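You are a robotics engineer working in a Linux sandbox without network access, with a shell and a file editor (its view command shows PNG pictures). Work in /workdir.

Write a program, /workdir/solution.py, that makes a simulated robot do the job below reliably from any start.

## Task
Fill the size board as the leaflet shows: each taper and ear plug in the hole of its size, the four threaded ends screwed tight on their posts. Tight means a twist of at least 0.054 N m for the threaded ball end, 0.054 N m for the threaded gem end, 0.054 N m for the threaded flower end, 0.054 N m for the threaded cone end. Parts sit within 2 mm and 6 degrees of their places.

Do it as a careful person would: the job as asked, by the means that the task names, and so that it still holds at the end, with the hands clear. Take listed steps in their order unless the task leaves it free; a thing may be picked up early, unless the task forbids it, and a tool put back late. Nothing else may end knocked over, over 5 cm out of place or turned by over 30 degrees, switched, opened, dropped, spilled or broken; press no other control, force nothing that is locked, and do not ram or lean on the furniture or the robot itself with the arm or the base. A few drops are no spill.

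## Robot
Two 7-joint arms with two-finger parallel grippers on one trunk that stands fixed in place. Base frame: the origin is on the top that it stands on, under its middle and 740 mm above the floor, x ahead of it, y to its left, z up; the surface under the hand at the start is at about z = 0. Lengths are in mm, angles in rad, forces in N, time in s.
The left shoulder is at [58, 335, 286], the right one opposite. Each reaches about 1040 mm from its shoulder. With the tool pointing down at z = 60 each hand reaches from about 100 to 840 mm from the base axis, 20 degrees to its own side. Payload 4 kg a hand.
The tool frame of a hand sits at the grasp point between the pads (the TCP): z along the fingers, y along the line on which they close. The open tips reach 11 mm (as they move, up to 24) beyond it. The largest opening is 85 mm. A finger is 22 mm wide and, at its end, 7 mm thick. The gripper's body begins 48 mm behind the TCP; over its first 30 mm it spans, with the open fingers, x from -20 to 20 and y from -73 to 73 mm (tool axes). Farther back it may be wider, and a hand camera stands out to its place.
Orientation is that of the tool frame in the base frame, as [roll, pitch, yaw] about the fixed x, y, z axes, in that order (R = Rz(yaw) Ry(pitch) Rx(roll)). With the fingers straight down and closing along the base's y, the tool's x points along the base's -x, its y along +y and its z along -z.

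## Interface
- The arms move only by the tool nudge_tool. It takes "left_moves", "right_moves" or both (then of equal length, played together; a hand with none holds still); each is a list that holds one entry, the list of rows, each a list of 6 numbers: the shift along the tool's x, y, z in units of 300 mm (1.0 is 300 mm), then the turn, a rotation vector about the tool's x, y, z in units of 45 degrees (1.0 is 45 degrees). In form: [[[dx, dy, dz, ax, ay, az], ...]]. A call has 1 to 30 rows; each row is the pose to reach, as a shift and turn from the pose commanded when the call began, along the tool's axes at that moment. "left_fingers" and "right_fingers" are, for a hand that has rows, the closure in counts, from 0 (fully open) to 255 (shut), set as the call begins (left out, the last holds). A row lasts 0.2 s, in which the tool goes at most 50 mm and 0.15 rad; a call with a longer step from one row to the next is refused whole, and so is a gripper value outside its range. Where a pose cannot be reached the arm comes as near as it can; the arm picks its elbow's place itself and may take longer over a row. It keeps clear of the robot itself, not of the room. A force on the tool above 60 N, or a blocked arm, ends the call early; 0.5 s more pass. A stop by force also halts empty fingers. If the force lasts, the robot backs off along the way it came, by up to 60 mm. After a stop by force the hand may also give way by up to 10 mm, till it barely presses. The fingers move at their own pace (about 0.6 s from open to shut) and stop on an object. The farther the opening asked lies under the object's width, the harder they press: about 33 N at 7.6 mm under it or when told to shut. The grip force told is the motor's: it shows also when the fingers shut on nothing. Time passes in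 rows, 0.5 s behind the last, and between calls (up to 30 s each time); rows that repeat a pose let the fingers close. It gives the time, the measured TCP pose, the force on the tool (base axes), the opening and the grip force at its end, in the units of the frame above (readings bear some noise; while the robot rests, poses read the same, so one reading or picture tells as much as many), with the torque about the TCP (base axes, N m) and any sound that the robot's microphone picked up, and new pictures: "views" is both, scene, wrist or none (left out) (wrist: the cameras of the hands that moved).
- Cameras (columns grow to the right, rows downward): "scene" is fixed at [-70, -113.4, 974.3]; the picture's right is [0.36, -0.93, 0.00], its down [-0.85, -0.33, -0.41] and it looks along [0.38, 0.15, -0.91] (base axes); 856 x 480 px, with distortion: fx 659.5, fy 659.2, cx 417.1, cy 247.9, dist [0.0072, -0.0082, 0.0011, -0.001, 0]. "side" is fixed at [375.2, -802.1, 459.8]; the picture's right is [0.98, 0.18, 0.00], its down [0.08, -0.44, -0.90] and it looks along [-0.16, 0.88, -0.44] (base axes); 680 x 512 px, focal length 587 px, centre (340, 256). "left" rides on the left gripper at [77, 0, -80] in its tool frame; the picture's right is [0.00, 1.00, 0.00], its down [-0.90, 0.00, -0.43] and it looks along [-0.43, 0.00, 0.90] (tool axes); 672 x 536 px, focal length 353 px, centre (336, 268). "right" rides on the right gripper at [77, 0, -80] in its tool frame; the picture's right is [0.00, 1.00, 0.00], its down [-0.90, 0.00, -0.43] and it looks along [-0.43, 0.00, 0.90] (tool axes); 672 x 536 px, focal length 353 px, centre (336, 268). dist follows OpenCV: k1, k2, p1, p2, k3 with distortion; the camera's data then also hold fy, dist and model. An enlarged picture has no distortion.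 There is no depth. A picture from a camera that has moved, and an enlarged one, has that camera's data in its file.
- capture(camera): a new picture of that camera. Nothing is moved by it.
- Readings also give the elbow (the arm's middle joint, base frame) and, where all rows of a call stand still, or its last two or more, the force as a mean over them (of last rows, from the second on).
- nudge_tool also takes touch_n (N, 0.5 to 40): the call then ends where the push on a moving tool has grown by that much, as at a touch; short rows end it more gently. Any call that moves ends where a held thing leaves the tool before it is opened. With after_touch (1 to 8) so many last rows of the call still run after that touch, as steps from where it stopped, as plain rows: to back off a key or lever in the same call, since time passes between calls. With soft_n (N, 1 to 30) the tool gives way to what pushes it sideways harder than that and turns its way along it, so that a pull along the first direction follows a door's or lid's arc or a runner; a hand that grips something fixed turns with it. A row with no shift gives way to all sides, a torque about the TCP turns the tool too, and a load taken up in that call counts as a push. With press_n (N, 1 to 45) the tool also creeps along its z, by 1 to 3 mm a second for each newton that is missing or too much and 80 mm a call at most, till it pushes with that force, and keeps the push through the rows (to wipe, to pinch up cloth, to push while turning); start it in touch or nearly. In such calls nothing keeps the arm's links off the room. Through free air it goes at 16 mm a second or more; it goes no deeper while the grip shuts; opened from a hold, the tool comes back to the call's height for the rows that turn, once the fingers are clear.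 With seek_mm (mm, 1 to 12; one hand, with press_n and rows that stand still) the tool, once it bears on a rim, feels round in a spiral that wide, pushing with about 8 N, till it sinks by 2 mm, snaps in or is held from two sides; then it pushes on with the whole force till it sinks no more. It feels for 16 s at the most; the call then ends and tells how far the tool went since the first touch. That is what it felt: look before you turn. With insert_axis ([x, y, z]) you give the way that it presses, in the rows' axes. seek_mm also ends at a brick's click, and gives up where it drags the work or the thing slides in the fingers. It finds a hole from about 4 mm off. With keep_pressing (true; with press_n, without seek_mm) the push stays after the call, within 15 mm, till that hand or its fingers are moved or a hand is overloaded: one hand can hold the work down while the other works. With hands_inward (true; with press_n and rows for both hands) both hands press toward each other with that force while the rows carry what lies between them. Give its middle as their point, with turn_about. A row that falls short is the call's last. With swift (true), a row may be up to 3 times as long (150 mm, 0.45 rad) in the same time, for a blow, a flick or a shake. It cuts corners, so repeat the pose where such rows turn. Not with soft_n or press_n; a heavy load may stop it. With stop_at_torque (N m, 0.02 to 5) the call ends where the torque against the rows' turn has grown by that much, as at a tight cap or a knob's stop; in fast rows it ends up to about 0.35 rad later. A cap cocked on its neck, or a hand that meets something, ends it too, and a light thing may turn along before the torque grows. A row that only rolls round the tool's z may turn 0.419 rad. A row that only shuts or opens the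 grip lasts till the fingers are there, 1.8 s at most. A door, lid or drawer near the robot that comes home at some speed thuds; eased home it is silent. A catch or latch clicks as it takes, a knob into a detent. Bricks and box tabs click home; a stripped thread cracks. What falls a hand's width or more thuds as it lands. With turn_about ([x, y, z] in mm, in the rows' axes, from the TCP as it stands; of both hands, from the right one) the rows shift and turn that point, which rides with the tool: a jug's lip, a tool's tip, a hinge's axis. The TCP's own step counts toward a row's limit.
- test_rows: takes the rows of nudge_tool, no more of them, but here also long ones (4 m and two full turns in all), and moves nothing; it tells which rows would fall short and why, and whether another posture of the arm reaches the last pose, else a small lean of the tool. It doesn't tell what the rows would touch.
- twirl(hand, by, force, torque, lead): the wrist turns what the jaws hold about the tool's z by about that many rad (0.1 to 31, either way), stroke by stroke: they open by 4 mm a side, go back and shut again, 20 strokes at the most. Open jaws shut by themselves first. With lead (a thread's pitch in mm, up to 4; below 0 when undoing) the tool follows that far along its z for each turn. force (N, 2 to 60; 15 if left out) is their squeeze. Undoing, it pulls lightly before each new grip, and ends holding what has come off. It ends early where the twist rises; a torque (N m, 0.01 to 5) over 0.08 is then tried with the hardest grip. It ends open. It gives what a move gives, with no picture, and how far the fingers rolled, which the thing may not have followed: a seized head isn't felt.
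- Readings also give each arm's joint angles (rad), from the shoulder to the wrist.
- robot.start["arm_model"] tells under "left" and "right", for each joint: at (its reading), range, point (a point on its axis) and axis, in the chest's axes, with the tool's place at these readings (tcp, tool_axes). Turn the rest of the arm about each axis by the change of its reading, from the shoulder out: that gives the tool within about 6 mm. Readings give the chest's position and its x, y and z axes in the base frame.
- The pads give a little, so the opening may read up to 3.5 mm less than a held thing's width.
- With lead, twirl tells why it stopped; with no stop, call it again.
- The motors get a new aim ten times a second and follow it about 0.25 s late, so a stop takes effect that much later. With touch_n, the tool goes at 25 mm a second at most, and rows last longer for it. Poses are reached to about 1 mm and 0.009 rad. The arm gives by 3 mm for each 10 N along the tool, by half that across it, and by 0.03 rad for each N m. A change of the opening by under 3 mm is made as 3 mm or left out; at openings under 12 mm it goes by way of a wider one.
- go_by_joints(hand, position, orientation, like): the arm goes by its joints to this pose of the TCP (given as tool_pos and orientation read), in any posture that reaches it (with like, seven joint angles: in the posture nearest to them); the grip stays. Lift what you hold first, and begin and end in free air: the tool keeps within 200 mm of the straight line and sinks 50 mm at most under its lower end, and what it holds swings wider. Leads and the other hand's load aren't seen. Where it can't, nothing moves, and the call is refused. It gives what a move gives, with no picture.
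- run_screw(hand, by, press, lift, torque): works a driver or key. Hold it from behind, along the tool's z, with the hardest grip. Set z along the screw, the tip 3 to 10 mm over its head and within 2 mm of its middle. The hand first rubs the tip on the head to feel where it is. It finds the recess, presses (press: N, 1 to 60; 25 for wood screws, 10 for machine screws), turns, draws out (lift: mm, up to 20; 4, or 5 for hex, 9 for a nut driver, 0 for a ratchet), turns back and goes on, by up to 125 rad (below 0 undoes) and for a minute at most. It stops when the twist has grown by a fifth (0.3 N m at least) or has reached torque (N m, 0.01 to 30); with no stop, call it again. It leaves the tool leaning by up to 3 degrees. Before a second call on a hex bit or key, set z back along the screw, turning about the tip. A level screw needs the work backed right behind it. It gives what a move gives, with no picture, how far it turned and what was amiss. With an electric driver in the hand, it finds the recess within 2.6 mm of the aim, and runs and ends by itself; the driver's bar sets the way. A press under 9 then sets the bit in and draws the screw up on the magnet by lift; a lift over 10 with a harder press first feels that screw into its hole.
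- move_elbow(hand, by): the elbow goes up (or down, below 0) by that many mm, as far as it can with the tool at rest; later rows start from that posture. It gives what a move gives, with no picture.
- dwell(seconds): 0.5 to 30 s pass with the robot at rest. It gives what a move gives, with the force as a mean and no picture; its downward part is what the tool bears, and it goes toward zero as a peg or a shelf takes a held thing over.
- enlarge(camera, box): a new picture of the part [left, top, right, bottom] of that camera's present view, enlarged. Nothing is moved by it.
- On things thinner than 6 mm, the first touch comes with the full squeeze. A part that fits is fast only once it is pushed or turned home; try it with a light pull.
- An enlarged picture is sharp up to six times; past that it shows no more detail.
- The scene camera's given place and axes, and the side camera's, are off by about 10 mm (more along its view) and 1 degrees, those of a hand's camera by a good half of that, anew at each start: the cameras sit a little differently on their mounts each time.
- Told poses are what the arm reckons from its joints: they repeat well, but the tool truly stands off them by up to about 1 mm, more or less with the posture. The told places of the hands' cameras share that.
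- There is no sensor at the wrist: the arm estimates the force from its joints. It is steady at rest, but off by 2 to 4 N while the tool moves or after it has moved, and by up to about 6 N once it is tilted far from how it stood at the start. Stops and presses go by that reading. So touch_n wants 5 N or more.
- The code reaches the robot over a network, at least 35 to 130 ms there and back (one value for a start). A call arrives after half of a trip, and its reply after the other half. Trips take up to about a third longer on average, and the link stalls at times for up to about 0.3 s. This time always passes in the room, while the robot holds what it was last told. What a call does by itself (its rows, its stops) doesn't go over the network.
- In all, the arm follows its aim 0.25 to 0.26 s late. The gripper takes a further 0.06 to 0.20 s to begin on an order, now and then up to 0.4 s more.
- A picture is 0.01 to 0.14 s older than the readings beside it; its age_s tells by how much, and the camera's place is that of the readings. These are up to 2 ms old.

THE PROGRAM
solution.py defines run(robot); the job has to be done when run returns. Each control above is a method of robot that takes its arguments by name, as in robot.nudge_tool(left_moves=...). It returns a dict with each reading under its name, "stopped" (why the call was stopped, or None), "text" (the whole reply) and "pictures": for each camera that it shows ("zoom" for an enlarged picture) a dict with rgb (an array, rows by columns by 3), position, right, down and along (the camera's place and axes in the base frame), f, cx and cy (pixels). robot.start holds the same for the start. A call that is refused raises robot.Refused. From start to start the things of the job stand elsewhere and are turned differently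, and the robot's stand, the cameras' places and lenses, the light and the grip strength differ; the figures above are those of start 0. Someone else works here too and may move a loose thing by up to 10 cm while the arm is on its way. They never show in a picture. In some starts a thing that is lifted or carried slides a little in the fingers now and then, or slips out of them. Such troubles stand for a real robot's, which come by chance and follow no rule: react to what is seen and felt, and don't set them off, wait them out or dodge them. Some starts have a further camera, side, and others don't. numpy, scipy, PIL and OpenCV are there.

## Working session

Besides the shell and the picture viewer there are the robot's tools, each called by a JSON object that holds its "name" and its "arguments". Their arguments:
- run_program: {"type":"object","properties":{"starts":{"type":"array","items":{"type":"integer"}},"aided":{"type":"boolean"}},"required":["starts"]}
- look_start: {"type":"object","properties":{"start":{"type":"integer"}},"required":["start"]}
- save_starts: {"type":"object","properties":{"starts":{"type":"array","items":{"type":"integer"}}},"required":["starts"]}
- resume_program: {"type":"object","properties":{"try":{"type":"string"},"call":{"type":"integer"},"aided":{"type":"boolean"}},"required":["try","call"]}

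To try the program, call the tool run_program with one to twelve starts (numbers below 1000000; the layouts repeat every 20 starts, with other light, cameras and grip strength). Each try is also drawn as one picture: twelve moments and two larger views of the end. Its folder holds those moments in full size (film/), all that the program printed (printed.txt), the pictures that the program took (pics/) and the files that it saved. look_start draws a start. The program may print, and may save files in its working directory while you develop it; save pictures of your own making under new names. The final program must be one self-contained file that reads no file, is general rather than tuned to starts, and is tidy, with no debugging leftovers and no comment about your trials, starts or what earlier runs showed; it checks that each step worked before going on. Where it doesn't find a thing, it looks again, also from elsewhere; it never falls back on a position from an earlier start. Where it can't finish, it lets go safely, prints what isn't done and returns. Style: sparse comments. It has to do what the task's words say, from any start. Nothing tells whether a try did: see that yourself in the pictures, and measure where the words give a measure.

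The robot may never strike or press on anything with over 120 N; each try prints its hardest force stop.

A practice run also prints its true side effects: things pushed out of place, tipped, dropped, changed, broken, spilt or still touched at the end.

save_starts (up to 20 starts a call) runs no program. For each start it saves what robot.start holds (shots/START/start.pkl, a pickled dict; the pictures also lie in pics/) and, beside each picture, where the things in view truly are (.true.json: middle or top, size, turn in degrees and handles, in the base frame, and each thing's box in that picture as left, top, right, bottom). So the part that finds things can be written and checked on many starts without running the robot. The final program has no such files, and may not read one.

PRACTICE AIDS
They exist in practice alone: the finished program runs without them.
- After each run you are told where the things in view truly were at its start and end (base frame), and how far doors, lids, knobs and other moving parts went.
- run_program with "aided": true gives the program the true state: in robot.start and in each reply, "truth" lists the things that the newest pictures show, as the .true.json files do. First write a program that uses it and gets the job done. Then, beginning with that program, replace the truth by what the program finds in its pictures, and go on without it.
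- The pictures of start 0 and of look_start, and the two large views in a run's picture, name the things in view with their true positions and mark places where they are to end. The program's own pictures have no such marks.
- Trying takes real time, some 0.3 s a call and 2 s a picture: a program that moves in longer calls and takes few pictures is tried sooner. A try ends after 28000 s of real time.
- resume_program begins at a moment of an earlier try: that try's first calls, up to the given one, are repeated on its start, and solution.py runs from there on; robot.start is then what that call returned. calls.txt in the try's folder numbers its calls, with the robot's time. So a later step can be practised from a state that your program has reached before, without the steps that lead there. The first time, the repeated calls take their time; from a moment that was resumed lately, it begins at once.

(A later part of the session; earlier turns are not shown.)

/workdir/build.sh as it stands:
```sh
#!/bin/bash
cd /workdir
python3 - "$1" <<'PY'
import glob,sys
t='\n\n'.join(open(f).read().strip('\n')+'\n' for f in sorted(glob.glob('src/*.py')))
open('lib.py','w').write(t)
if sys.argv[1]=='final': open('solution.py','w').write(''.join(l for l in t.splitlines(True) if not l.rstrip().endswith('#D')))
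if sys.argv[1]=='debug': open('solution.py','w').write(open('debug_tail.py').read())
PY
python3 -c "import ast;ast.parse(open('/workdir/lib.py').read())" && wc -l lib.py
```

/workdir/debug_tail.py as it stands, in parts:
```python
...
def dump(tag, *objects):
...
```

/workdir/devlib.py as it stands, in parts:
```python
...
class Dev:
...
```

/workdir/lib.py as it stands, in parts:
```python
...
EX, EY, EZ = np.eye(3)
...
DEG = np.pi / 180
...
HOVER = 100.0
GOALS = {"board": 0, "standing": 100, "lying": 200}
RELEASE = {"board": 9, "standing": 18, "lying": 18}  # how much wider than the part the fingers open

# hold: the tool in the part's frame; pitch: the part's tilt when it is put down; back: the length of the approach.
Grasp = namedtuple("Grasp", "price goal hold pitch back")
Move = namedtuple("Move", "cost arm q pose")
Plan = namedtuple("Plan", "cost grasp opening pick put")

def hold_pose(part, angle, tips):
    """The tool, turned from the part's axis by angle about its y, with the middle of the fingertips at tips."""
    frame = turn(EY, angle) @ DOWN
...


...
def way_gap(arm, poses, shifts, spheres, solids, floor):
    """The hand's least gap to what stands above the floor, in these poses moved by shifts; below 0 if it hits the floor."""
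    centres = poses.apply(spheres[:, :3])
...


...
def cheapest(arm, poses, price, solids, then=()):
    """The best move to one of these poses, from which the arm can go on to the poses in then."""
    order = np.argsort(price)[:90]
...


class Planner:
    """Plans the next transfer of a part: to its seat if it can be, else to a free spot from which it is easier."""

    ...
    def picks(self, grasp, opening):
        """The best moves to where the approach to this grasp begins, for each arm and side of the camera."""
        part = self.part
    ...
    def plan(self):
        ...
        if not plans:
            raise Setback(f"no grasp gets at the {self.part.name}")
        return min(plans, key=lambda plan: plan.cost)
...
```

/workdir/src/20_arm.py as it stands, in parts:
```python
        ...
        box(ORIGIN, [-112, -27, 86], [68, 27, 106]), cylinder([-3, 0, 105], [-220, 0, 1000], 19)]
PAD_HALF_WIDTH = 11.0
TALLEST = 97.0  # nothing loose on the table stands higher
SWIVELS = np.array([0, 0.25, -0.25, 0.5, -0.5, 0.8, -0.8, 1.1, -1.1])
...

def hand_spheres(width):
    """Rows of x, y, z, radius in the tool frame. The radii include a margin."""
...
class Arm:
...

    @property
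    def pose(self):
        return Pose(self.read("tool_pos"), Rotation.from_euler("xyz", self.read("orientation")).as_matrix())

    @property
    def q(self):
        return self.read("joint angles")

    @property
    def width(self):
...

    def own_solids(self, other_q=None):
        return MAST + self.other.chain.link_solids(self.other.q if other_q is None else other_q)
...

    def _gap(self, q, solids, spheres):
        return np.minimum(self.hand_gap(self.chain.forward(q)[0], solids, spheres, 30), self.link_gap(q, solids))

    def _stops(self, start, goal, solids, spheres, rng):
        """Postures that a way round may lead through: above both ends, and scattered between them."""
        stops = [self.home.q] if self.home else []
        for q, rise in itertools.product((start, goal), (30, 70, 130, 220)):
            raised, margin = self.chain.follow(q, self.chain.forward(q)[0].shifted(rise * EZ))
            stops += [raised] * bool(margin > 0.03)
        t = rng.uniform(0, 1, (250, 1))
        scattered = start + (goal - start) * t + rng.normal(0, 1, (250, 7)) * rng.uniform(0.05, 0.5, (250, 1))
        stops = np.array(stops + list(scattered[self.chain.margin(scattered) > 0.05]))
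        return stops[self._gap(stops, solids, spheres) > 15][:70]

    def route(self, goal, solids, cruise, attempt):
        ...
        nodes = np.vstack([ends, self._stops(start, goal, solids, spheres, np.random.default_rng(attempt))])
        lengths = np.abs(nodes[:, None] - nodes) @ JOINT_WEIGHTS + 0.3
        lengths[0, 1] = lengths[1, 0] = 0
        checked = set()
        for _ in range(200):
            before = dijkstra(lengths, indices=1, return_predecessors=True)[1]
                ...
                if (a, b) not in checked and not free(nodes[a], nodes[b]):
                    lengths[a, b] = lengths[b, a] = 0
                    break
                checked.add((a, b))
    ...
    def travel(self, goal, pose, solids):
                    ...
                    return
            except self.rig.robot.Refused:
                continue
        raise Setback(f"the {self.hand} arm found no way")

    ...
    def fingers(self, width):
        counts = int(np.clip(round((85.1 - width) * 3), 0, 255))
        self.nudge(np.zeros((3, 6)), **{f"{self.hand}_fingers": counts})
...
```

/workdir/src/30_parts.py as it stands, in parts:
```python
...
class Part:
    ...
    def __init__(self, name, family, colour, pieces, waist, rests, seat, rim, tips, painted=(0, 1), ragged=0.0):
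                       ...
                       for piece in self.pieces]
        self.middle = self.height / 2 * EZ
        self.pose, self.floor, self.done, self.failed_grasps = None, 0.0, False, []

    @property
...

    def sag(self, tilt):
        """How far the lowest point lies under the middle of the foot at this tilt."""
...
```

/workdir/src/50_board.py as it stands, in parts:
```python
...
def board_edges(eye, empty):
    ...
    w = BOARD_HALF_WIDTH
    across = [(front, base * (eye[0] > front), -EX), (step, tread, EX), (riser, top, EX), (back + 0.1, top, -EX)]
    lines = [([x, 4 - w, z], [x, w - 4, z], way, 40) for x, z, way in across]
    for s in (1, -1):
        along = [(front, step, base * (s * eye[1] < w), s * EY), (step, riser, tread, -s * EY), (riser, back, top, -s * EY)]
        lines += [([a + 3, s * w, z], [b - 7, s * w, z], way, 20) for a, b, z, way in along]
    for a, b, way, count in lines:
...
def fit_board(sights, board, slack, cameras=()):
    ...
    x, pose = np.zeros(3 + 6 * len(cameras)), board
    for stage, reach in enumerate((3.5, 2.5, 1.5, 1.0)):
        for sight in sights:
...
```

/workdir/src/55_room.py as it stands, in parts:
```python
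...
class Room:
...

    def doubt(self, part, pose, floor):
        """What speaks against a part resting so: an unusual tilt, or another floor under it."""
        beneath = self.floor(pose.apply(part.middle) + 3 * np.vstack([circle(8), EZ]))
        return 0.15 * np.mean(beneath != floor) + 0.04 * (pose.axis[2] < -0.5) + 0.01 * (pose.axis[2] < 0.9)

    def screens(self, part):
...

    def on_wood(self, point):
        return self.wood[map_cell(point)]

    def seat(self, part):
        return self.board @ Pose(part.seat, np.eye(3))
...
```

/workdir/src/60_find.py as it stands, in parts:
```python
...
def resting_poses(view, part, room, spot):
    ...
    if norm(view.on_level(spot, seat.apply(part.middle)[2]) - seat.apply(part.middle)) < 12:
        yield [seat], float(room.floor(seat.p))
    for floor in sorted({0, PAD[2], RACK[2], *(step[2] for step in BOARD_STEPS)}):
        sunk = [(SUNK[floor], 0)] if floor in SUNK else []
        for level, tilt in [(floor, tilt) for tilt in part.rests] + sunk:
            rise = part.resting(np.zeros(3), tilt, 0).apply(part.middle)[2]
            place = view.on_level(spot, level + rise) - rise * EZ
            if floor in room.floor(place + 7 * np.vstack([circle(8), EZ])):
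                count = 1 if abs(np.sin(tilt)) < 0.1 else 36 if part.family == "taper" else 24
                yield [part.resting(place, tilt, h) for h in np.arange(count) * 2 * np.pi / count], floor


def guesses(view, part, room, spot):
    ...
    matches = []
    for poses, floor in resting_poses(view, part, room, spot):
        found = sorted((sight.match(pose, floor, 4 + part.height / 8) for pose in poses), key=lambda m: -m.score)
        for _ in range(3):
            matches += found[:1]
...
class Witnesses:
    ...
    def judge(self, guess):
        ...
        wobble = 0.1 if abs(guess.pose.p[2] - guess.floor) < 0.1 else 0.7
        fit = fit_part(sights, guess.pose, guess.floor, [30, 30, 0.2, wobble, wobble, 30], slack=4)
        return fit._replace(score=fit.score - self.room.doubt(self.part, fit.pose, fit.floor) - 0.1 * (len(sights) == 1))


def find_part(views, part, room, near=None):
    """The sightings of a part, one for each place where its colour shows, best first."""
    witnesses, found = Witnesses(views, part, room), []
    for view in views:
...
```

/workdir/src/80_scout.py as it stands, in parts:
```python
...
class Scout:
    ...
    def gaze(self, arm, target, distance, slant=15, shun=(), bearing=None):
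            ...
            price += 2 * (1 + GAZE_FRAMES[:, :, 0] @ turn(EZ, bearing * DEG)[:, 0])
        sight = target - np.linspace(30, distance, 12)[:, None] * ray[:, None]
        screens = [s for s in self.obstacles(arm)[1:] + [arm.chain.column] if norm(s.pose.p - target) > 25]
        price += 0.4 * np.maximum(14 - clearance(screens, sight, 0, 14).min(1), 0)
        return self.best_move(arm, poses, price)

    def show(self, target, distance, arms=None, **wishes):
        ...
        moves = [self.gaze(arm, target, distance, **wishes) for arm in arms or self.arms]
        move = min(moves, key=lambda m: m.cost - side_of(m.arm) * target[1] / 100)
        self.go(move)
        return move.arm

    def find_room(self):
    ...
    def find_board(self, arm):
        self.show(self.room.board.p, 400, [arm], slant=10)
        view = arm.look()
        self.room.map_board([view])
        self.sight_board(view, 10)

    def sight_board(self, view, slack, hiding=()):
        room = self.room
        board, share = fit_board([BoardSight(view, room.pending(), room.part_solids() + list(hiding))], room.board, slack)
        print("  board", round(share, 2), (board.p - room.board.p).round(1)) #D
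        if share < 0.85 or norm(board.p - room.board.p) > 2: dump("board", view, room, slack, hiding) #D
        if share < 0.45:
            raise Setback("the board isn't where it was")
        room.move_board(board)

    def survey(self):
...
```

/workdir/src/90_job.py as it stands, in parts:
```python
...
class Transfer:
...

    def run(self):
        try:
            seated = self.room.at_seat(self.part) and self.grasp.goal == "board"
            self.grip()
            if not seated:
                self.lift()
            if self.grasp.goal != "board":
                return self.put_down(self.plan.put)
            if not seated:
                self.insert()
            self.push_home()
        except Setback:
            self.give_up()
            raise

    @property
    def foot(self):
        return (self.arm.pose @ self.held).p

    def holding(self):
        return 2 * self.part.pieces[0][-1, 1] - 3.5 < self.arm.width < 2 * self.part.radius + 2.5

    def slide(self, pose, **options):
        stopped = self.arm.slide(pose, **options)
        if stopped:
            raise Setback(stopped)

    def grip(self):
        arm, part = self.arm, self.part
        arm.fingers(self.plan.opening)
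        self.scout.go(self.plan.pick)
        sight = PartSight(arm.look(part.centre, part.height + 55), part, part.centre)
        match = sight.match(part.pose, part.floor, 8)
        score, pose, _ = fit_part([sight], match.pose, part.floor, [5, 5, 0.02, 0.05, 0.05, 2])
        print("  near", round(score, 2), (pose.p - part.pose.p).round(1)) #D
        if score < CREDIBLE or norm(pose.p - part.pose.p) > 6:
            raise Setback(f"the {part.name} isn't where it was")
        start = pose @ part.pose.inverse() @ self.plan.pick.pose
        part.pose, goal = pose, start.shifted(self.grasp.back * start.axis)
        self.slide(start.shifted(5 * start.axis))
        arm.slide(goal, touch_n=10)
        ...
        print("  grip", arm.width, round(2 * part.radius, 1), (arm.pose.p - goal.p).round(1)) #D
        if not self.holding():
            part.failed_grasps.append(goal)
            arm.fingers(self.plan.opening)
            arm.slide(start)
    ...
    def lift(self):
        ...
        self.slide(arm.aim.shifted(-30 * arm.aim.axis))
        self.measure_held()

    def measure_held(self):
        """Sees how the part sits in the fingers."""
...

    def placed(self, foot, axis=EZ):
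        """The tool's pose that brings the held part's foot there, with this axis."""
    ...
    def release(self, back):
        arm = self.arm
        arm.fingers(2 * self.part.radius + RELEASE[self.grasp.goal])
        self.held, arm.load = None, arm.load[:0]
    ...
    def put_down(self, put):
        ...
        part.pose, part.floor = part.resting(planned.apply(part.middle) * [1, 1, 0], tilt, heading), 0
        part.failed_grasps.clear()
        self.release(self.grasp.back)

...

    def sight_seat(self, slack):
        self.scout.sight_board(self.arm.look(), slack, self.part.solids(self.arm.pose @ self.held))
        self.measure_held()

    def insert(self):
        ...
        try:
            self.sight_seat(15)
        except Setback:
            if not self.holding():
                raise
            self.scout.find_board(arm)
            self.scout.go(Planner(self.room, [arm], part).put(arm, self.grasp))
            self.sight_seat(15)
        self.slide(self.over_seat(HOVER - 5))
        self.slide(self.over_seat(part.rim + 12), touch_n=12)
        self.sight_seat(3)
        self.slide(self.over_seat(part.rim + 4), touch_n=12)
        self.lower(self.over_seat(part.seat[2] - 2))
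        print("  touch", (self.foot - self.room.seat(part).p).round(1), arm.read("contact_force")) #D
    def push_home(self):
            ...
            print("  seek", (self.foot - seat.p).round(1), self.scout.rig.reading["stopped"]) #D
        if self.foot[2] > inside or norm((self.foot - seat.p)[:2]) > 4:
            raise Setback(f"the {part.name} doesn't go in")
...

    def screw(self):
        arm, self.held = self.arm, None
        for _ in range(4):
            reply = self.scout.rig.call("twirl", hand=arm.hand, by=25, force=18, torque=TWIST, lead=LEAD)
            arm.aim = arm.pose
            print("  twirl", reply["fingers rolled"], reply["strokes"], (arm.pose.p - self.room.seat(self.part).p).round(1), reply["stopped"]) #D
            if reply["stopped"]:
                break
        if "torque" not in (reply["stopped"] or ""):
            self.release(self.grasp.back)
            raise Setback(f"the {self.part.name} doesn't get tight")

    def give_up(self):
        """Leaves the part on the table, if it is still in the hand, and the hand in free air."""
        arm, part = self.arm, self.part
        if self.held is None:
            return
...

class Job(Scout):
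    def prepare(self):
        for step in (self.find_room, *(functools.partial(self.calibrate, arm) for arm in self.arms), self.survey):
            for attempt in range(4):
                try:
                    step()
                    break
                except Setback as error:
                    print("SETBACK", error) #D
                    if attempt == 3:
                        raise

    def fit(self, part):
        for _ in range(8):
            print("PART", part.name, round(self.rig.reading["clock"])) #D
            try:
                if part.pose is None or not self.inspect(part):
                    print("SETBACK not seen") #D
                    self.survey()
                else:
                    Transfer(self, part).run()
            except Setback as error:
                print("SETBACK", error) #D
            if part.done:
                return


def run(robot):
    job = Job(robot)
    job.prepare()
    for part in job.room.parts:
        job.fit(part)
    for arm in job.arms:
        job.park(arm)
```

View /workdir/tmp/o.png

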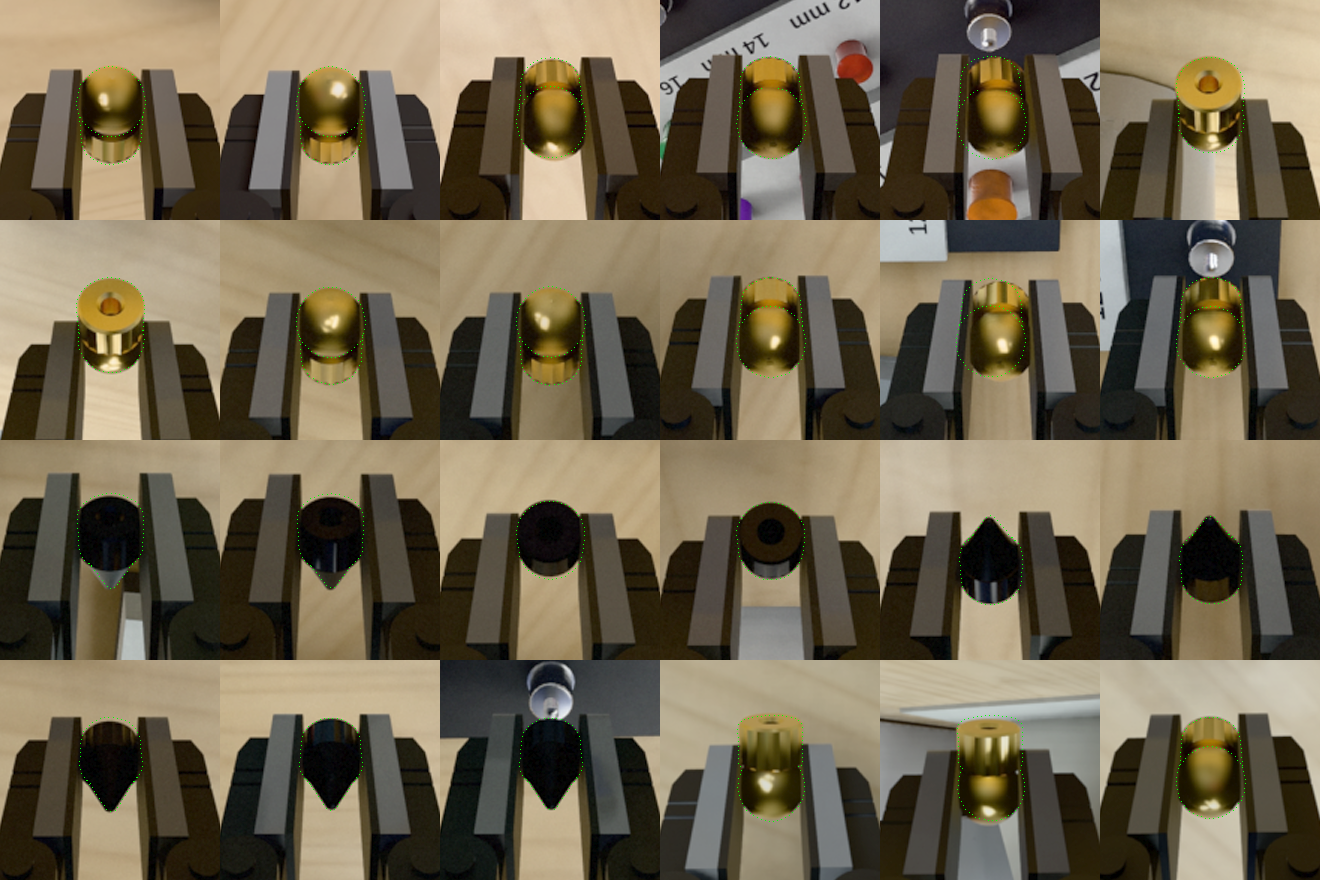

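```bash
cd /workdir; mkdir -p bak; cp -r src bak/src_014
cat > src/70_plan.py <<'E'
# ---------------------------------------------------------------- choosing a grasp and where to put the part

YAWS = turn(EZ, np.arange(0, 360, 15) * DEG)
HOVER = 100.0
GOALS = {"board": 0, "standing": 10, "lying": 20, "aside": 28}  # how a part is put down, and the price of that

# hold: the tool in the part's frame; pitch: the part's tilt when it is put down; back: the length of the approach;
# width: the part's between the fingers.
Grasp = namedtuple("Grasp", "price goal hold pitch back width")
Move = namedtuple("Move", "cost arm q pose")
Plan = namedtuple("Plan", "cost grasp opening pick put")


def release_width(grasp):
    return min(grasp.width + (9 if grasp.goal == "board" else 18), WIDEST)


def hold_pose(part, angle, tips):
    """The tool, turned from the part's axis by angle about its y, with the middle of the fingertips at tips."""
    frame = turn(EY, angle) @ DOWN
    return Pose(tips - tip_reach(2 * part.radius) * frame[..., 2], frame)


def pad_depth(points, width):
    """How far inside the pads' outline points of the tool frame lie."""
    behind = tip_reach(width) - points[..., 2]
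    return np.min([PAD_HALF_WIDTH - np.abs(points[..., 0]), behind, 25 - behind], 0)


def grip_price(depth):
    return np.where(depth > 1.8, 0.8 * np.maximum(4.5 - depth, 0) - 0.02 * depth, np.inf)


def slope_price(slope):
    return np.where(slope < 56 * DEG, 0.01 * slope / DEG + 0.06 * np.maximum(slope / DEG - 35, 0), np.inf)


def square_grasps(part):
    """Ways to hold the part in the plane of its axis, each with what it can be put down as."""
    pitch, sunk = (part.tilt, 0) if part.tilt > 25 * DEG else (0, max(part.floor - part.pose.p[2], 0))
    low, high = part.waist if part.tilt < 140 * DEG else (1, part.pieces[0][-1, 0] - 3)
    angle, x, z = (a.ravel() for a in np.meshgrid(np.arange(-55, 56, 5) * DEG - pitch, np.arange(-12, 13, 1.5),
                                                  np.arange(low - 16, high + 10)))
    angle, x, z = np.r_[0, angle], np.r_[0, x], np.r_[max(part.tips, sunk + 1.5), z]
    holds, width = hold_pose(part, angle, np.c_[x, 0 * x, z]), 2 * part.radius
    depth = pad_depth(holds.inverse().apply(np.outer(np.linspace(low, high, 9), EZ)), width).max(1)
    inside = tip_reach(width) - holds.inverse().apply(part.cloud[::24])[..., 2].min(1)
    corners = holds.apply([[side * PAD_HALF_WIDTH, 0, tip_reach(width)] for side in (1, -1)])

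    def strain(pitch, sunk=0):
        gap = (corners @ turn(EY, pitch)[2]).min(-1) + part.sag(pitch) - sunk
        return np.where(gap > 0.4, 0.8 * np.maximum(1.5 - gap, 0), np.inf) + slope_price(np.arccos(np.cos(angle + pitch)))

    grip = np.where(inside < 62, grip_price(depth), np.inf) + strain(pitch, sunk)
    found = [(0, "board", 0, 0)] * bool(pitch == 0 and depth[0] > 1.8)
    safe = min(0.63 * np.arctan(part.profile[0, 1] / (0.48 * part.height)), 20 * DEG)
    leans = np.linspace(-safe, safe, 7)  # let go at such a lean, it drops on to its foot
    for goal, puts, extras in (("standing", leans, 0.05 * np.abs(leans) / DEG),
                               ("lying", part.rests[1] * np.array([1, -1]), [0, 0])):
        prices = np.array([grip + strain(put) + extra for put, extra in zip(puts, extras)])
        price, kept = prices.min(0), {}
        for k in np.argsort(price)[:np.isfinite(price).sum()]:
            others = kept.setdefault(angle[k], [])
            if len(others) < (5 if pitch else 3) and all(norm(holds.p[k] - p) > (3.5 if pitch else 6) for p in others):
                others.append(holds.p[k])
                found.append((price[k], goal, k, puts[prices[:, k].argmin()]))
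    return [Grasp(price, goal, holds.pick(k), put, inside[k] + 25, width) for price, goal, k, put in found]


def rough_grasps(part):
    """Ways to take a lying part by its ends or askew, only to get it out of a tight spot."""
    lying = part.resting(np.zeros(3), part.tilt, 0)
    yaws = (90,) if part.family == "taper" else range(22, 170, 17)
    for yaw, slope, offset in itertools.product(yaws, (0, 20, -20, 40, -40), (0, 4, -4, 8, -8)):
        frame = turn(EZ, yaw * DEG) @ turn(EY, slope * DEG) @ DOWN
        across = lying.apply(part.cloud) @ frame[:, 1]
        width, height = np.ptp(across), 1.5 + PAD_HALF_WIDTH * abs(np.sin(slope * DEG))
        tips = lying.apply(part.middle) + frame @ [offset, across.min() + width / 2, 0]
        tips += frame[:, 2] * (height - tips[2]) / frame[2, 2]
        hold = lying.inverse() @ Pose(tips - tip_reach(width) * frame[:, 2], frame)
        price = grip_price(pad_depth(hold.inverse().apply(part.middle), width)) + slope_price(abs(slope) * DEG)
        if np.isfinite(price):
            yield Grasp(float(price) + 2 * abs(np.sin(2 * yaw * DEG)), "aside", hold, part.tilt, 50, width)


def grasps(part):
    """All ways to take the part, cheapest first; a kind that has failed on it is dearer."""
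    found = square_grasps(part) + (list(rough_grasps(part)) if part.lies else [])
    failed = [goal for goal, _ in part.failures]
    return sorted((g._replace(price=g.price + GOALS[g.goal] + 4 * failed.count(g.goal)) for g in found),
                  key=lambda g: g.price)


def way_gap(arm, poses, shifts, spheres, solids, floor):
    """The hand's least gap to what stands above the floor, in these poses moved by shifts; below 0 if it hits the floor."""
    centres = poses.apply(spheres[:, :3])
    higher = [s for s in solids if s.pose.p[2] + np.abs(s.pose.R[2]) @ s.half > floor + 1]
    way = Pose(poses.p + np.array([np.broadcast_to(shift, poses.p.shape) for shift in shifts]), poses.R)
    gap = arm.hand_gap(way, higher, spheres, 15).min(0)
    return np.where((centres[..., 2] - spheres[:, 3]).min(-1) > floor - 0.3, gap, -1.0)


def gap_price(gap):
    return np.where(gap > 0.3, 0.25 * np.maximum(6 - gap, 0) + 0.05 * (15 - gap), np.inf)


def sight_gap(eyes, target, solids):
    """How clear of the solids the lines of sight to a target run, up to 15 mm."""
    lines = target + np.linspace(0.15, 1, 14)[:, None] * (eyes - target)[:, None]
    return clearance(solids, lines, 0, 15).min(1)


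def cheapest(arm, poses, price, solids, then=()):
    """The best move to one of these poses, from which the arm can go on to the poses in then."""
    order = np.argsort(price)[:90]
    q, cost = arm.postures(poses.pick(order), solids, arm.q, [later.pick(order) for later in then])
    best = np.argmin(cost + price[order])
    return Move(cost[best] + price[order[best]], arm, q[best], poses.pick(order[best]))


class Planner:
    """Plans the next transfer of a part: to its seat if it can be, else to a free spot from which it is easier."""

    def __init__(self, room, arms, part):
        self.room, self.arms, self.part = room, arms, part
        self.solids = {arm: room.solids(part) + arm.own_solids(arm.other.home.q) for arm in arms}
        upright = Grasp(0, "board", hold_pose(part, 0, part.tips * EZ), 0, 0, 2 * part.radius)
        self.finishers = [arm for arm in arms if np.isfinite(self.to_board(arm, upright).cost)]
        self.spots, self.spot_prices = self.free_spots(arms[0].pose.p if part.pose is None else part.centre)

    def to_board(self, arm, grasp):
        part, board = self.part, self.room.board
        poses = board @ Pose(np.tile(part.seat, (len(YAWS), 1)), YAWS) @ grasp.hold
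        shifts, spheres = np.outer([0, 8, 20, 40, 70], EZ), hand_spheres(release_width(grasp))
        price = gap_price(way_gap(arm, poses, shifts, spheres, self.solids[arm], part.seat[2]))
        price += 0.1 * (15 - sight_gap(arm.eyes(poses) + 20 * EZ, board.apply(part.seat + 15 * EZ), self.room.part_solids(part)))
        if part.colour == BLACK:
            price += 1.5 * (1 + YAWS[:, 0, 0])  # seen against the table, not against the board's black front
        return cheapest(arm, poses.shifted((HOVER - part.seat[2]) * EZ), price, self.solids[arm], [poses])

    def free_spots(self, near):
        """The best places on the bare table from which the part could go on to the board, with their prices."""
        room, arms = self.room, self.finishers or self.arms
        x, y = (a.ravel() for a in np.meshgrid(np.arange(100, 520, 30.0), np.arange(-480, 480, 30.0)))
        spots, solids = np.c_[x, y, 0 * x], self.solids[arms[0]][1:] + [arms[0].chain.column]
        gap, headroom = clearance(solids, spots + 3 * EZ, 0, 110), clearance(solids, spots + 250 * EZ, 0, 200)
        awkward = np.min([np.abs(norm(spots[:, :2] - arm.chain.shoulder[:2]) - 460) for arm in arms], 0)
        price = ((110 - gap) / 30 + (200 - headroom) / 50 + np.maximum(awkward - 100, 0) / 25
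                 + np.maximum(room.right + 200 - y, 0) / 50 + norm(spots - near) / 400)
        price[(gap < 40) | (awkward > 190) | ~room.wood[map_cell(spots.T)]] = np.inf
        best = np.argsort(price)[:50]
        return spots[best], price[best]

    def wrist_price(self, arm, wrists):
        """What speaks against the wrist having to be at these places."""
        stretch = np.abs(norm(wrists[:, :2] - arm.chain.shoulder[:2]) - 470)
        return stretch / 200 + np.maximum(stretch - 120, 0) / 30 + (130 - clearance(self.solids[arm], wrists, 0, 130)) / 30

    def to_table(self, arm, grasp):
        spots, price = (np.repeat(a, len(YAWS[::2]), 0) for a in (self.spots, self.spot_prices))
        frames = np.resize(YAWS[::2], (len(spots), 3, 3)) @ turn(EY, grasp.pitch)
        poses = Pose(spots + self.part.sag(grasp.pitch) * EZ, frames) @ grasp.hold
        price = price + self.wrist_price(arm, poses.p - 300 * poses.axis)
        if grasp.goal != "standing":  # to stand it up, a hand has to lean over its head
            wrists = spots + 200 * (frames[..., 2] * [1, 1, 0] + 1.1 * EZ)
            price += np.min([self.wrist_price(next_arm, wrists) for next_arm in self.finishers or self.arms], 0)
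        best = np.argsort(price)[:120]
        poses, away = poses.pick(best), -grasp.back * poses.axis[best]
        gap = way_gap(arm, poses, [0, away / 2, away, 30 * EZ], hand_spheres(release_width(grasp)), self.solids[arm], 0)
        return cheapest(arm, poses.shifted(30 * EZ), price[best] + gap_price(gap), self.solids[arm], [poses, poses.shifted(away)])

    def put(self, arm, grasp):
        return self.to_board(arm, grasp) if grasp.goal == "board" else self.to_table(arm, grasp)

    def picks(self, grasp, opening):
        """The best moves to where the approach to this grasp begins, for each arm and side of the camera."""
        part = self.part
        heading = np.arctan2(part.pose.axis[1], part.pose.axis[0])
        frames = turn(EZ, heading) @ turn(EY, part.tilt) @ (YAWS[:1] if part.lies else YAWS)
        for flip in (0, np.pi) if part.lies or grasp.goal != "board" else (0,):
            held = grasp._replace(hold=grasp.hold @ flat_pose(0, 0, flip))
            poses = Pose(np.tile(part.pose.p, (len(frames), 1)), frames) @ held.hold
            away = -grasp.back * poses.axis
            shifts = [away * share for share in (0, 0.12, 0.3, 0.6, 1)] + [(part.floor - part.pose.p[2] + 10) * EZ]
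            tried = sum(6 * np.exp(-norm((poses.R - frame).reshape(-1, 9)) / 0.8) for _, frame in part.failures)
            for arm in self.finishers if grasp.goal == "board" else self.arms:
                price = gap_price(way_gap(arm, poses, shifts, hand_spheres(opening), self.solids[arm], part.floor))
                if np.isfinite(price).any():
                    starts = poses.shifted(away)
                    price += tried + 0.5 * np.maximum(10 - sight_gap(arm.eyes(starts), part.centre, self.solids[arm][1:]), 0)
                    pick = cheapest(arm, starts, price, self.solids[arm], [poses])
                    yield Plan(grasp.price + pick.cost + 8 / (opening - grasp.width), held, opening, pick, None)

    def plan(self):
        plans = []
        for grasp in grasps(self.part):
            bound = min([plan.cost for plan in plans], default=np.inf)
            if grasp.price > bound - 2 - len(plans):
                break
            options = [plan for margin in (14, 7) for plan in self.picks(grasp, min(grasp.width + margin, WIDEST))]
            for plan in sorted((plan for plan in options if plan.cost < bound), key=lambda plan: plan.cost):
                put = self.put(plan.pick.arm, plan.grasp)
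                if np.isfinite(put.cost):
                    plans.append(plan._replace(cost=plan.cost + put.cost, put=put))
                    break
        if not plans:
            raise Setback(f"no grasp gets at the {self.part.name}")
        return min(plans, key=lambda plan: plan.cost)
E
python3 - <<'E'
import re
def sub(f,a,b,n=1):
    t=open(f).read(); assert t.count(a)>=1,(f,a); open(f,'w').write(t.replace(a,b) if n==0 else t.replace(a,b,n))
f='src/20_arm.py'
sub(f,"PAD_HALF_WIDTH = 11.0\n","PAD_HALF_WIDTH, WIDEST = 11.0, 85.1\n")
sub(f,"round((85.1 - width) * 3)","round((WIDEST - width) * 3)")
sub(f,"def hand_spheres(width):","@functools.lru_cache(64)\ndef hand_spheres(width):")
sub(f,'''    def own_solids(self''','''    def eyes(self, poses):
        return poses.p + poses.R @ self.camera.mount.p

    def own_solids(self''')
sub(f,'''    def _gap(self, q, solids, spheres):
        return np.minimum(self.hand_gap(self.chain.forward(q)[0], solids, spheres, 30), self.link_gap(q, solids))
''','''    def _gap(self, q, solids, spheres):
        return np.minimum(self.hand_gap(self.chain.forward(q)[0], solids, spheres, 30), self.link_gap(q, solids) + 18)
''')
sub(f,'''        """Postures that a way round may lead through: above both ends, and scattered between them."""
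        stops = [self.home.q] if self.home else []
        for q, rise in itertools.product((start, goal), (30, 70, 130, 220)):
            raised, margin = self.chain.follow(q, self.chain.forward(q)[0].shifted(rise * EZ))
            stops += [raised] * bool(margin > 0.03)
''','''        """Postures that a way round may lead through: above both ends, and scattered between them."""
        stops = [self.home.q] if self.home else []
        for q in (start, goal):
            tool = self.chain.forward(q)[0]
            shifts = np.array([rise * EZ for rise in (30, 70, 130, 220)] + [[80, 0, 80], [160, 0, 100], -70 * tool.axis])
            moved, margin = self.chain.follow(np.tile(q, (len(shifts), 1)), Pose(tool.p + shifts, tool.R))
            stops += list(moved[margin > 0.03])
        between, margin = self.chain.follow(*self._between(start, goal))
        stops += list(between[margin > 0.03])
''')
sub(f,'''    def _stops(self''','''    def _between(self, start, goal):
        """Postures between two, and tool poses for them that lie over the straight line."""
        share, rise, ahead = (a.reshape(-1, 1) for a in np.meshgrid((0.25, 0.5, 0.75), (140, 190), (0, 100)))
        q, ends = start + (goal - start) * share, self.chain.forward(np.array([start, goal]))[0].p
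        return q, Pose((ends[0] + (ends[1] - ends[0]) * share) * [1, 1, 0] + rise * EZ + ahead * EX, self.chain.forward(q)[0].R)

    def _stops(self''')
sub(f,"> 15][:70]","> 15][:80]")
sub(f,'''        lengths = np.abs(nodes[:, None] - nodes) @ JOINT_WEIGHTS + 0.3
''','''        lengths = np.abs(nodes[:, None] - nodes) @ JOINT_WEIGHTS + 0.3
        if len(self.load):  # what is carried stays low
            lengths += np.maximum(self.chain.forward(nodes)[0].p[:, 2] - 170, 0) / 100
''')
sub(f,"lengths[a, b] = lengths[b, a] = 0\n                    break","lengths[a, b] = lengths[b, a] = 0\n                    break")
sub(f,'''            except self.rig.robot.Refused:
                continue
''','''            except self.rig.robot.Refused as error: #D
                print("REFUSED", str(error)[:200]) #D
            except self.rig.robot.Refused:
                continue
''')
f='src/30_parts.py'
sub(f,'''        self.middle = self.height / 2 * EZ
        self.pose, self.floor, self.done, self.failed_grasps = None, 0.0, False, []
''','''        self.cloud, self.middle = np.vstack(self.clouds), self.height / 2 * EZ
        self.pose, self.floor, self.done, self.failures = None, 0.0, False, []
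''')
sub(f,'''    def sag(self''','''    @property
    def tilt(self):
        return angle_between(self.pose.axis, EZ)

    @property
    def lies(self):
        return 25 * DEG < self.tilt < 170 * DEG

    def sag(self''')
f='src/50_board.py'
sub(f,'''    across = [(front, base * (eye[0] > front), -EX), (step, tread, EX), (riser, top, EX), (back + 0.1, top, -EX)]''','''    across = [(front, base * (eye[0] > front), -EX), (step, tread, EX), (riser, top, EX),
              (back, top if eye[0] < back else base, -EX)]''')
sub(f,'''        along = [(front, step, base * (s * eye[1] < w), s * EY), (step, riser, tread, -s * EY), (riser, back, top, -s * EY)]
''','''        heights = (base, tread, top) if s * eye[1] < w else (0, base, base)
        along = zip((front, step, riser), (step, riser, back), heights, (s * EY, -s * EY, -s * EY))
''')
sub(f,"for stage, reach in enumerate((3.5, 2.5, 1.5, 1.0)):","for stage, reach in enumerate((3.5, 2.5, 1.5, 1.0) if slack > 5 else (1.5, 1.0)):")
E
./build.sh; python3 tmp/t_board.py runs/014_start*/dump_*_board.pkl 2>&1 | grep -v shift | cut -c6-
```

```text
1833 lib.py
014_start0/dump_005_board.pkl 0.9689922480620154 [-0.   0.2  0. ] 129 129
014_start0/dump_006_board.pkl 0.977319587628866 [-3.1  1.4  0. ] 485 485
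014_start2/dump_013_board.pkl 0.8193832599118943 [-0.5 -0.2  0. ] 227 198
014_start2/dump_015_board.pkl 0.7894736842105263 [0.2 0.4 0. ] 228 198
014_start2/dump_029_board.pkl 1.0 [-0.5 -0.4  0. ] 126 126
014_start3/dump_008_board.pkl 0.8341968911917098 [-0.1  0.1  0. ] 193 174
014_start3/dump_012_board.pkl 0.7932960893854749 [0.1 0.1 0. ] 179 162
```

```bash
cd /workdir; python3 - <<'E'
def sub(f,a,b,n=1):
    t=open(f).read(); assert t.count(a)>=1,(f,a); open(f,'w').write(t.replace(a,b) if n==0 else t.replace(a,b,n))
f='src/55_room.py'
sub(f,'''    def doubt(self, part, pose, floor):
        """What speaks against a part resting so: an unusual tilt, or another floor under it."""
        beneath = self.floor(pose.apply(part.middle) + 3 * np.vstack([circle(8), EZ]))
        return 0.15 * np.mean(beneath != floor) + 0.04 * (pose.axis[2] < -0.5) + 0.01 * (pose.axis[2] < 0.9)
''','''    def settle(self, part, place, heading):
        """How a long part lies with its middle over place, maybe across steps; and the lowest floor under it."""
        tilts, along = np.arange(56, 125, 2)[:, None] * DEG, np.linspace(0, part.height, 16) - part.height / 2
        floors = self.floor(place + (along * np.sin(tilts))[..., None] * turn(EZ, heading)[:, 0])
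        radii = np.interp(along + part.height / 2, *part.profile.T)
        heights = (floors + radii * np.sin(tilts) - along * np.cos(tilts)).max(1)
        k = np.argmin(heights - 0.15 * part.height * np.cos(tilts[:, 0]))
        frame = turn(EZ, heading) @ turn(EY, tilts[k, 0])
        return Pose(np.r_[place[:2], heights[k]] - frame @ part.middle, frame), floors[k].min()

    def uneven(self, part, pose):
        """Whether there are steps or holes under a part."""
        floors = self.floor(pose.apply(part.cloud[::6]))
        return np.ptp(floors) > 0 or floors[0] in SUNK

    def doubt(self, part, pose, floor):
        """What speaks against a part resting so: an unusual tilt, or another floor under it."""
        beneath = self.floor(pose.apply(part.middle) + 3 * np.vstack([circle(8), EZ]))
        astray = 0 if part.family == "taper" and pose.axis[2] < 0.7 else np.mean(beneath != floor)
        return 0.15 * astray + 0.04 * (pose.axis[2] < -0.5) + 0.01 * (pose.axis[2] < 0.9)
''')
sub(f,'''    def on_wood(self, point):
        return self.wood[map_cell(point)]

''','')
f='src/60_find.py'
sub(f,'''        yield [seat], float(room.floor(seat.p))
    for floor in sorted({0, PAD[2], RACK[2], *(step[2] for step in BOARD_STEPS)}):
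        sunk = [(SUNK[floor], 0)] if floor in SUNK else []
        for level, tilt in [(floor, tilt) for tilt in part.rests] + sunk:
''','''        yield [(seat, float(room.floor(seat.p)))]
    is_long = part.family == "taper"
    if is_long:
        place = view.on_level(spot, room.floor(view.on_level(spot, 25)) + part.radius)
        yield [room.settle(part, place, h) for h in np.arange(0, 360, 10) * DEG]
    for floor in sorted({0, PAD[2], RACK[2], *(step[2] for step in BOARD_STEPS)}):
        sunk = [(SUNK[floor], 0)] if floor in SUNK else []
        for level, tilt in [(floor, tilt) for tilt in part.rests[:1 if is_long else None]] + sunk:
''')
sub(f,'''                count = 1 if abs(np.sin(tilt)) < 0.1 else 36 if part.family == "taper" else 24
                yield [part.resting(place, tilt, h) for h in np.arange(count) * 2 * np.pi / count], floor
''','''                headings = np.arange(0, 360, 360 if abs(np.sin(tilt)) < 0.1 else 15) * DEG
                yield [(part.resting(place, tilt, h), floor) for h in headings]
''')
sub(f,'''    for poses, floor in resting_poses(view, part, room, spot):
        found = sorted((sight.match(pose, floor, 4 + part.height / 8) for pose in poses), key=lambda m: -m.score)
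''','''    for poses in resting_poses(view, part, room, spot):
        found = sorted((sight.match(pose, floor, 4 + part.height / 8) for pose, floor in poses), key=lambda m: -m.score)
''')
sub(f,'''        fit = fit_part(sights, guess.pose, guess.floor, [30, 30, 0.2, wobble, wobble, 30], slack=4)
''','''        fit = fit_part(sights, guess.pose, guess.floor, [30, 30, 0.2, wobble, wobble, 30], slack=4)
        if len(sights) > 1 and self.room.uneven(self.part, guess.pose):  # it may lean on a step or in a hole
            free = guess
            for _ in range(2):
                free = fit_part(sights, free.pose, guess.floor, [30, 30, 10, 30, 30, 30], slack=6)
            fit = free if free.score > fit.score + 0.06 else fit
''')
f='src/80_scout.py'
sub(f,'''        sight = target - np.linspace(30, distance, 12)[:, None] * ray[:, None]
        screens = [s for s in self.obstacles(arm)[1:] + [arm.chain.column] if norm(s.pose.p - target) > 25]
        price += 0.4 * np.maximum(14 - clearance(screens, sight, 0, 14).min(1), 0)
        return self.best_move(arm, poses, price)
''','''        screens = [s for s in self.obstacles(arm)[1:] + [arm.chain.column] if norm(s.pose.p - target) > 25]
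        return self.best_move(arm, poses, price + 0.4 * (15 - sight_gap(eyes, target, screens)))
''')
sub(f,'''        move = min(moves, key=lambda m: m.cost - side_of(m.arm) * target[1] / 100)
        self.go(move)
        return move.arm
''','''        for move in sorted(moves, key=lambda m: m.cost - side_of(m.arm) * target[1] / 100):
            with contextlib.suppress(Setback):
                self.go(move)
                return move.arm
        raise Setback("no camera gets a view")
''')
f='src/90_job.py'
t=open(f).read()
a=t.index('    def run(self):'); b=t.index('    def placed(self')
t=t[:a]+'''    def run(self):
        try:
            seated = self.room.at_seat(self.part) and self.grasp.goal == "board"
            self.grip()
            if not seated:
                self.lift()
            if self.grasp.goal != "board":
                return self.put_down(self.plan.put)
            if not seated:
                self.insert()
            self.push_home()
        except Setback:
            self.give_up()
            raise

    @property
    def foot(self):
        return (self.arm.pose @ self.held).p

    def holding(self):
        least = 6 if self.grasp.goal == "aside" else 2 * self.part.pieces[0][-1, 1] - 3.5
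        return least < self.arm.width < self.grasp.width + 2.5

    def slide(self, pose, **options):
        stopped = self.arm.slide(pose, **options)
        if stopped:
            raise Setback(stopped)

    def aim_at_part(self):
        """Looks at the part from where the approach begins, and gives that pose anew."""
        part = self.part
        sight = PartSight(self.arm.look(part.centre, part.height + 55), part, part.centre)
        match = sight.match(part.pose, part.floor, 8)
        score, pose, _ = fit_part([sight], match.pose, part.floor, [5, 5, 0.02, 0.05, 0.05, 2])
        print("  near", round(score, 2), (pose.p - part.pose.p).round(1)) #D
        if score < CREDIBLE or norm(pose.p - part.pose.p) > 6:
            dump("near", sight.view, part, part.pose) #D
            raise Setback(f"the {part.name} isn't where it was")
        start = self.plan.pick.pose.shifted(pose.apply(part.middle) - part.centre)
        if part.lies:
            start = pose @ part.pose.inverse() @ self.plan.pick.pose
        part.pose = pose
        return start

    def grip(self):
        arm, part = self.arm, self.part
        part.failures.append((self.grasp.goal, self.plan.pick.pose.R))
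        arm.fingers(self.plan.opening)
        self.scout.go(self.plan.pick)
        start = self.aim_at_part()
        goal = start.shifted(self.grasp.back * start.axis)
        self.slide(start.shifted(5 * start.axis))
        arm.slide(goal, touch_n=10)
        if norm(arm.pose.p - goal.p) < 2.5:
            arm.fingers(max(self.grasp.width - 22, 0))
        print("  grip", arm.width, round(self.grasp.width, 1), (arm.pose.p - goal.p).round(1)) #D
        if not self.holding():
            arm.fingers(self.plan.opening)
            arm.slide(start)
            raise Setback(f"the fingers didn't get hold of the {part.name}")
        self.held, part.pose = arm.pose.inverse() @ part.pose, None
        if self.grasp.goal != "aside":
            self.held = self.centred(self.held)
        spheres = part.spheres()
        arm.load = np.c_[self.held.apply(spheres[:, :3]), spheres[:, 3] + 2]

    def centred(self, held):
        """The nearest pose in the tool's frame that lies square between the fingers."""
        frame = aligned(held.axis, unit(held.axis * [1, 0, 1])) @ held.R
        return Pose(held.apply(self.part.middle) * [1, 0, 1] - frame @ self.part.middle, frame)

    def lift(self):
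        arm = self.arm
        self.slide(arm.aim.shifted((max(self.part.floor - self.foot[2], 0) + 4) * EZ))
        self.slide(arm.aim.shifted(-30 * arm.aim.axis))
        self.measure_held()

    def measure_held(self):
        """Sees how the part sits in the fingers. Gives how far it has moved in them."""
        arm, part, before = self.arm, self.part, self.held
        if not self.holding():
            raise Setback(f"the {part.name} slipped out")
        if self.grasp.goal == "aside":
            return 0.0
        pose = arm.pose @ self.centred(before)
        centre = pose.apply(part.middle)
        view = arm.look(centre, part.height + 45)
        sight = PartSight(view, part, centre, held=True)
        slid = (arm.pose.inverse() @ sight.match(pose, -FAR, 7, arm.pose.axis).pose)
        fits = [fit_part([sight], guess, -FAR, [2, 0.1, 0.1, 0.3, 3, 0.3], arm.pose.R)
                for guess in (pose, arm.pose @ self.centred(slid))]
        score, fitted, _ = fits[int(fits[1].score > fits[0].score + 0.05)]
        new = arm.pose.inverse() @ fitted #D
        print("  held", [round(float(f.score), 2) for f in fits], (new.p - self.held.p).round(1), (to_rotvec(new.R @ self.held.R.T) / DEG).round(1), "w", arm.width) #D
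        if score < 0.5 or norm(new.p - self.held.p) > 2: dump("held", view, part, pose) #D
        if score > CREDIBLE:
            self.held = arm.pose.inverse() @ fitted
        return norm(self.held.p - before.p)

'''+t[b:]
open(f,'w').write(t)
sub(f,"arm.fingers(2 * self.part.radius + RELEASE[self.grasp.goal])","arm.fingers(release_width(self.grasp))")
sub(f,'''        part.failed_grasps.clear()
''','''        part.failures = part.failures[-1:] if tilt else []
''')
sub(f,'''        self.measure_held()

    def insert(self):''','''        if self.measure_held() > 2.5:
            raise Setback(f"the {self.part.name} slid in the fingers")

    def insert(self):''')
sub(f,'''        try:
            self.sight_seat(15)
        except Setback:
            if not self.holding():
                raise
            self.scout.find_board(arm)
            self.scout.go(Planner(self.room, [arm], part).put(arm, self.grasp))
            self.sight_seat(15)
        self.slide(self.over_seat(HOVER - 5))
        self.slide(self.over_seat(part.rim + 12), touch_n=12)
        self.sight_seat(3)
''','''        if not self.sight_board(15):
            self.scout.find_board(arm)
            self.scout.go(Planner(self.room, [arm], part).put(arm, self.grasp))
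            if not self.sight_board(15):
                raise Setback("the board isn't found")
        self.check_hold()
        self.slide(self.over_seat(HOVER - 5))
        self.slide(self.over_seat(part.rim + 12), touch_n=12)
        self.sight_board(3)
        self.check_hold()
''')
sub(f,'''    def sight_seat(self, slack):
        self.scout.sight_board(self.arm.look(), slack, self.part.solids(self.arm.pose @ self.held))
''','''    def sight_board(self, slack):
        return self.scout.sight_board(self.arm.look(), slack, self.part.solids(self.arm.pose @ self.held))

    def check_hold(self):
''')
sub(f,'''        view = arm.look()
        with contextlib.suppress(Setback):
            self.scout.sight_board(view, 4)
''','''        self.scout.sight_board(arm.look(), 4)
''')
sub(f,'''        if self.foot[2] > inside or norm(''','''        if not self.holding():
            raise Setback(f"the {part.name} slipped out")
        if self.foot[2] > inside or norm(''')
t=open(f).read()
a=t.index('    def screw(self):'); b=t.index('    def give_up(self')
t=t[:a]+'''    def screw(self):
        """Turns the end till two tries in a row stop at the twist."""
        arm, self.held, tight = self.arm, None, 0
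        for _ in range(7):
            reply = self.scout.rig.call("twirl", hand=arm.hand, by=25, force=18, torque=TWIST, lead=LEAD)
            arm.aim = arm.pose
            print("  twirl", reply["fingers rolled"], reply["strokes"], (arm.pose.p - self.room.seat(self.part).p).round(1), reply["stopped"]) #D
            tight = tight + 1 if "twist" in (reply["stopped"] or "") else 0
            if tight == 2:
                return
            if reply["stopped"] and not tight:
                break
        self.release(self.grasp.back)
        raise Setback(f"the {self.part.name} doesn't get tight")

'''+t[b:]
a=t.index('class Job(Scout):')
t=t[:a]+'''class Job(Scout):
    def prepare(self):
        for step in (self.find_room, *(functools.partial(self.calibrate, arm) for arm in self.arms), self.survey):
            for attempt in range(4):
                try:
                    step()
                    break
                except Setback as error:
                    print("SETBACK", error) #D
                    if attempt == 3:
                        raise

    def fit(self, part):
        """Tries to get one part to its seat. Gives what stood in the way, if it didn't."""
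        setbacks = []
        for _ in range(20):
            print("PART", part.name, round(self.rig.reading["clock"])) #D
            try:
                if part.pose is not None and self.inspect(part):
                    Transfer(self, part).run()
                else:
                    self.survey()
                    raise Setback("it isn't found" if part.pose is None else "it was elsewhere")
            except Setback as error:
                print("SETBACK", error) #D
                setbacks.append(str(error))
            if part.done:
                return None
            if setbacks and setbacks.count(setbacks[-1]) > (1 if part.pose is None else 4):
                break
        return setbacks[-1] if setbacks else "it doesn't come to stand"

    def check(self):
        """Looks over the board; a part that shows at its seat in no view counts as not done."""
        doubtful, room = [part for part in self.room.parts if part.done], self.room
        for bearing in (0, 45, -45, 180):
            if doubtful:
                view = self.show(room.board.apply([0, 0, 30]), 300, slant=30, bearing=bearing).look(room.board.p, 300)
                self.sight_board(view, 6)
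                doubtful = [part for part in doubtful if seat_error(view, part, room) > 2.5]
        for part in doubtful:
            part.done = False


def run(robot):
    job, reasons = Job(robot), {}
    try:
        job.prepare()
        for _ in range(3):
            reasons = {part: job.fit(part) for part in job.room.pending()}
            job.check()
            if not job.room.pending():
                break
    except Setback as error:
        print(f"Stopped: {error}.")
    for arm in job.arms:
        with contextlib.suppress(Setback):
            job.park(arm)
    for part in job.room.pending():
        print(f"Not done: the {part.name} ({reasons.get(part) or 'not seen at its place'}).")
'''
open(f,'w').write(t)
f='src/80_scout.py'
sub(f,'''    def sight_board(self, view, slack, hiding=()):
        room = self.room
''','''    def sight_board(self, view, slack, hiding=()):
        """Measures the board anew, up to slack mm from where it was. Tells whether it is there."""
        room = self.room
''')
sub(f,'''        if share < 0.85 or norm(board.p - room.board.p) > 2: dump''','''        if share < 0.7 or norm(board.p - room.board.p) > 2: dump''')
sub(f,'''        if share < 0.45:
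            raise Setback("the board isn't where it was")
        room.move_board(board)
''','''        if share > 0.6:
            room.move_board(board)
        return share > 0.6
''')
E
./build.sh debug; cat tmp/t_plan.py | head -30; cat tmp/t_inv.py
```

```text
1908 lib.py
import sys; sys.path.insert(0,'/workdir')
from data import *
P=leaflet_parts()
for k,tilt in ((0,0),(0,90),(4,90),(5,86),(9,86),(9,180),(10,88),(11,86),(11,125),(12,74),(12,162),(13,89),(13,114)):
    p=P[k]; p.pose=p.resting(np.zeros(3),tilt*DEG,0); t=time.time(); G=grasps(p); print(p.name,tilt,len(G),round(time.time()-t,2))
    for goal in GOALS:
        for g in [g for g in G if g.goal==goal][:2]:
            a=np.degrees(np.arctan2(-g.hold.axis[0],-g.hold.axis[2])); tip=tip_reach(2*p.radius); w=g.hold.inverse().apply(np.outer(p.waist,EZ))
            print('   ',goal,round(g.price,1),'angle',round(a),'pick',round(a+tilt),'put',round(a+g.pitch/DEG),'lean',round(g.pitch/DEG),'gaps',finger_gap(p,g.hold,tilt*DEG).round(1),finger_gap(p,g.hold,g.pitch).round(1),'waist x',w[:,0].round(1),'deep',(tip-w[:,2]).round(1),'back',round(g.back))
import sys; sys.path.insert(0,'/workdir')
from data import *
ims=[]; t0=time.time()
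for s in (map(int,sys.argv[1:]) if len(sys.argv)>1 else sorted(DIRS)):
    D=load(s); V={name_of(v.truth):v for v in D['close']}; room=D['room']; E=[]
    take_stock(D['survey'],room.parts,room)
    for p in room.parts:
        v=V[p.name]; t=v.truth; c=np.array(t['centre'])
        if p.pose is not None:
            e=p.centre-c; tilt=np.degrees(np.arccos(p.pose.axis[2])); E.append(e)
            if norm(e)>2.2 or abs(tilt-t['tilt'])>5: print(' ',s,p.name,e,round(tilt),t['tilt'],p.floor)
        else: print(' ',s,p.name,'NONE')
    print(s,np.median(E,0),np.std(E,0),round(time.time()-t0))
```

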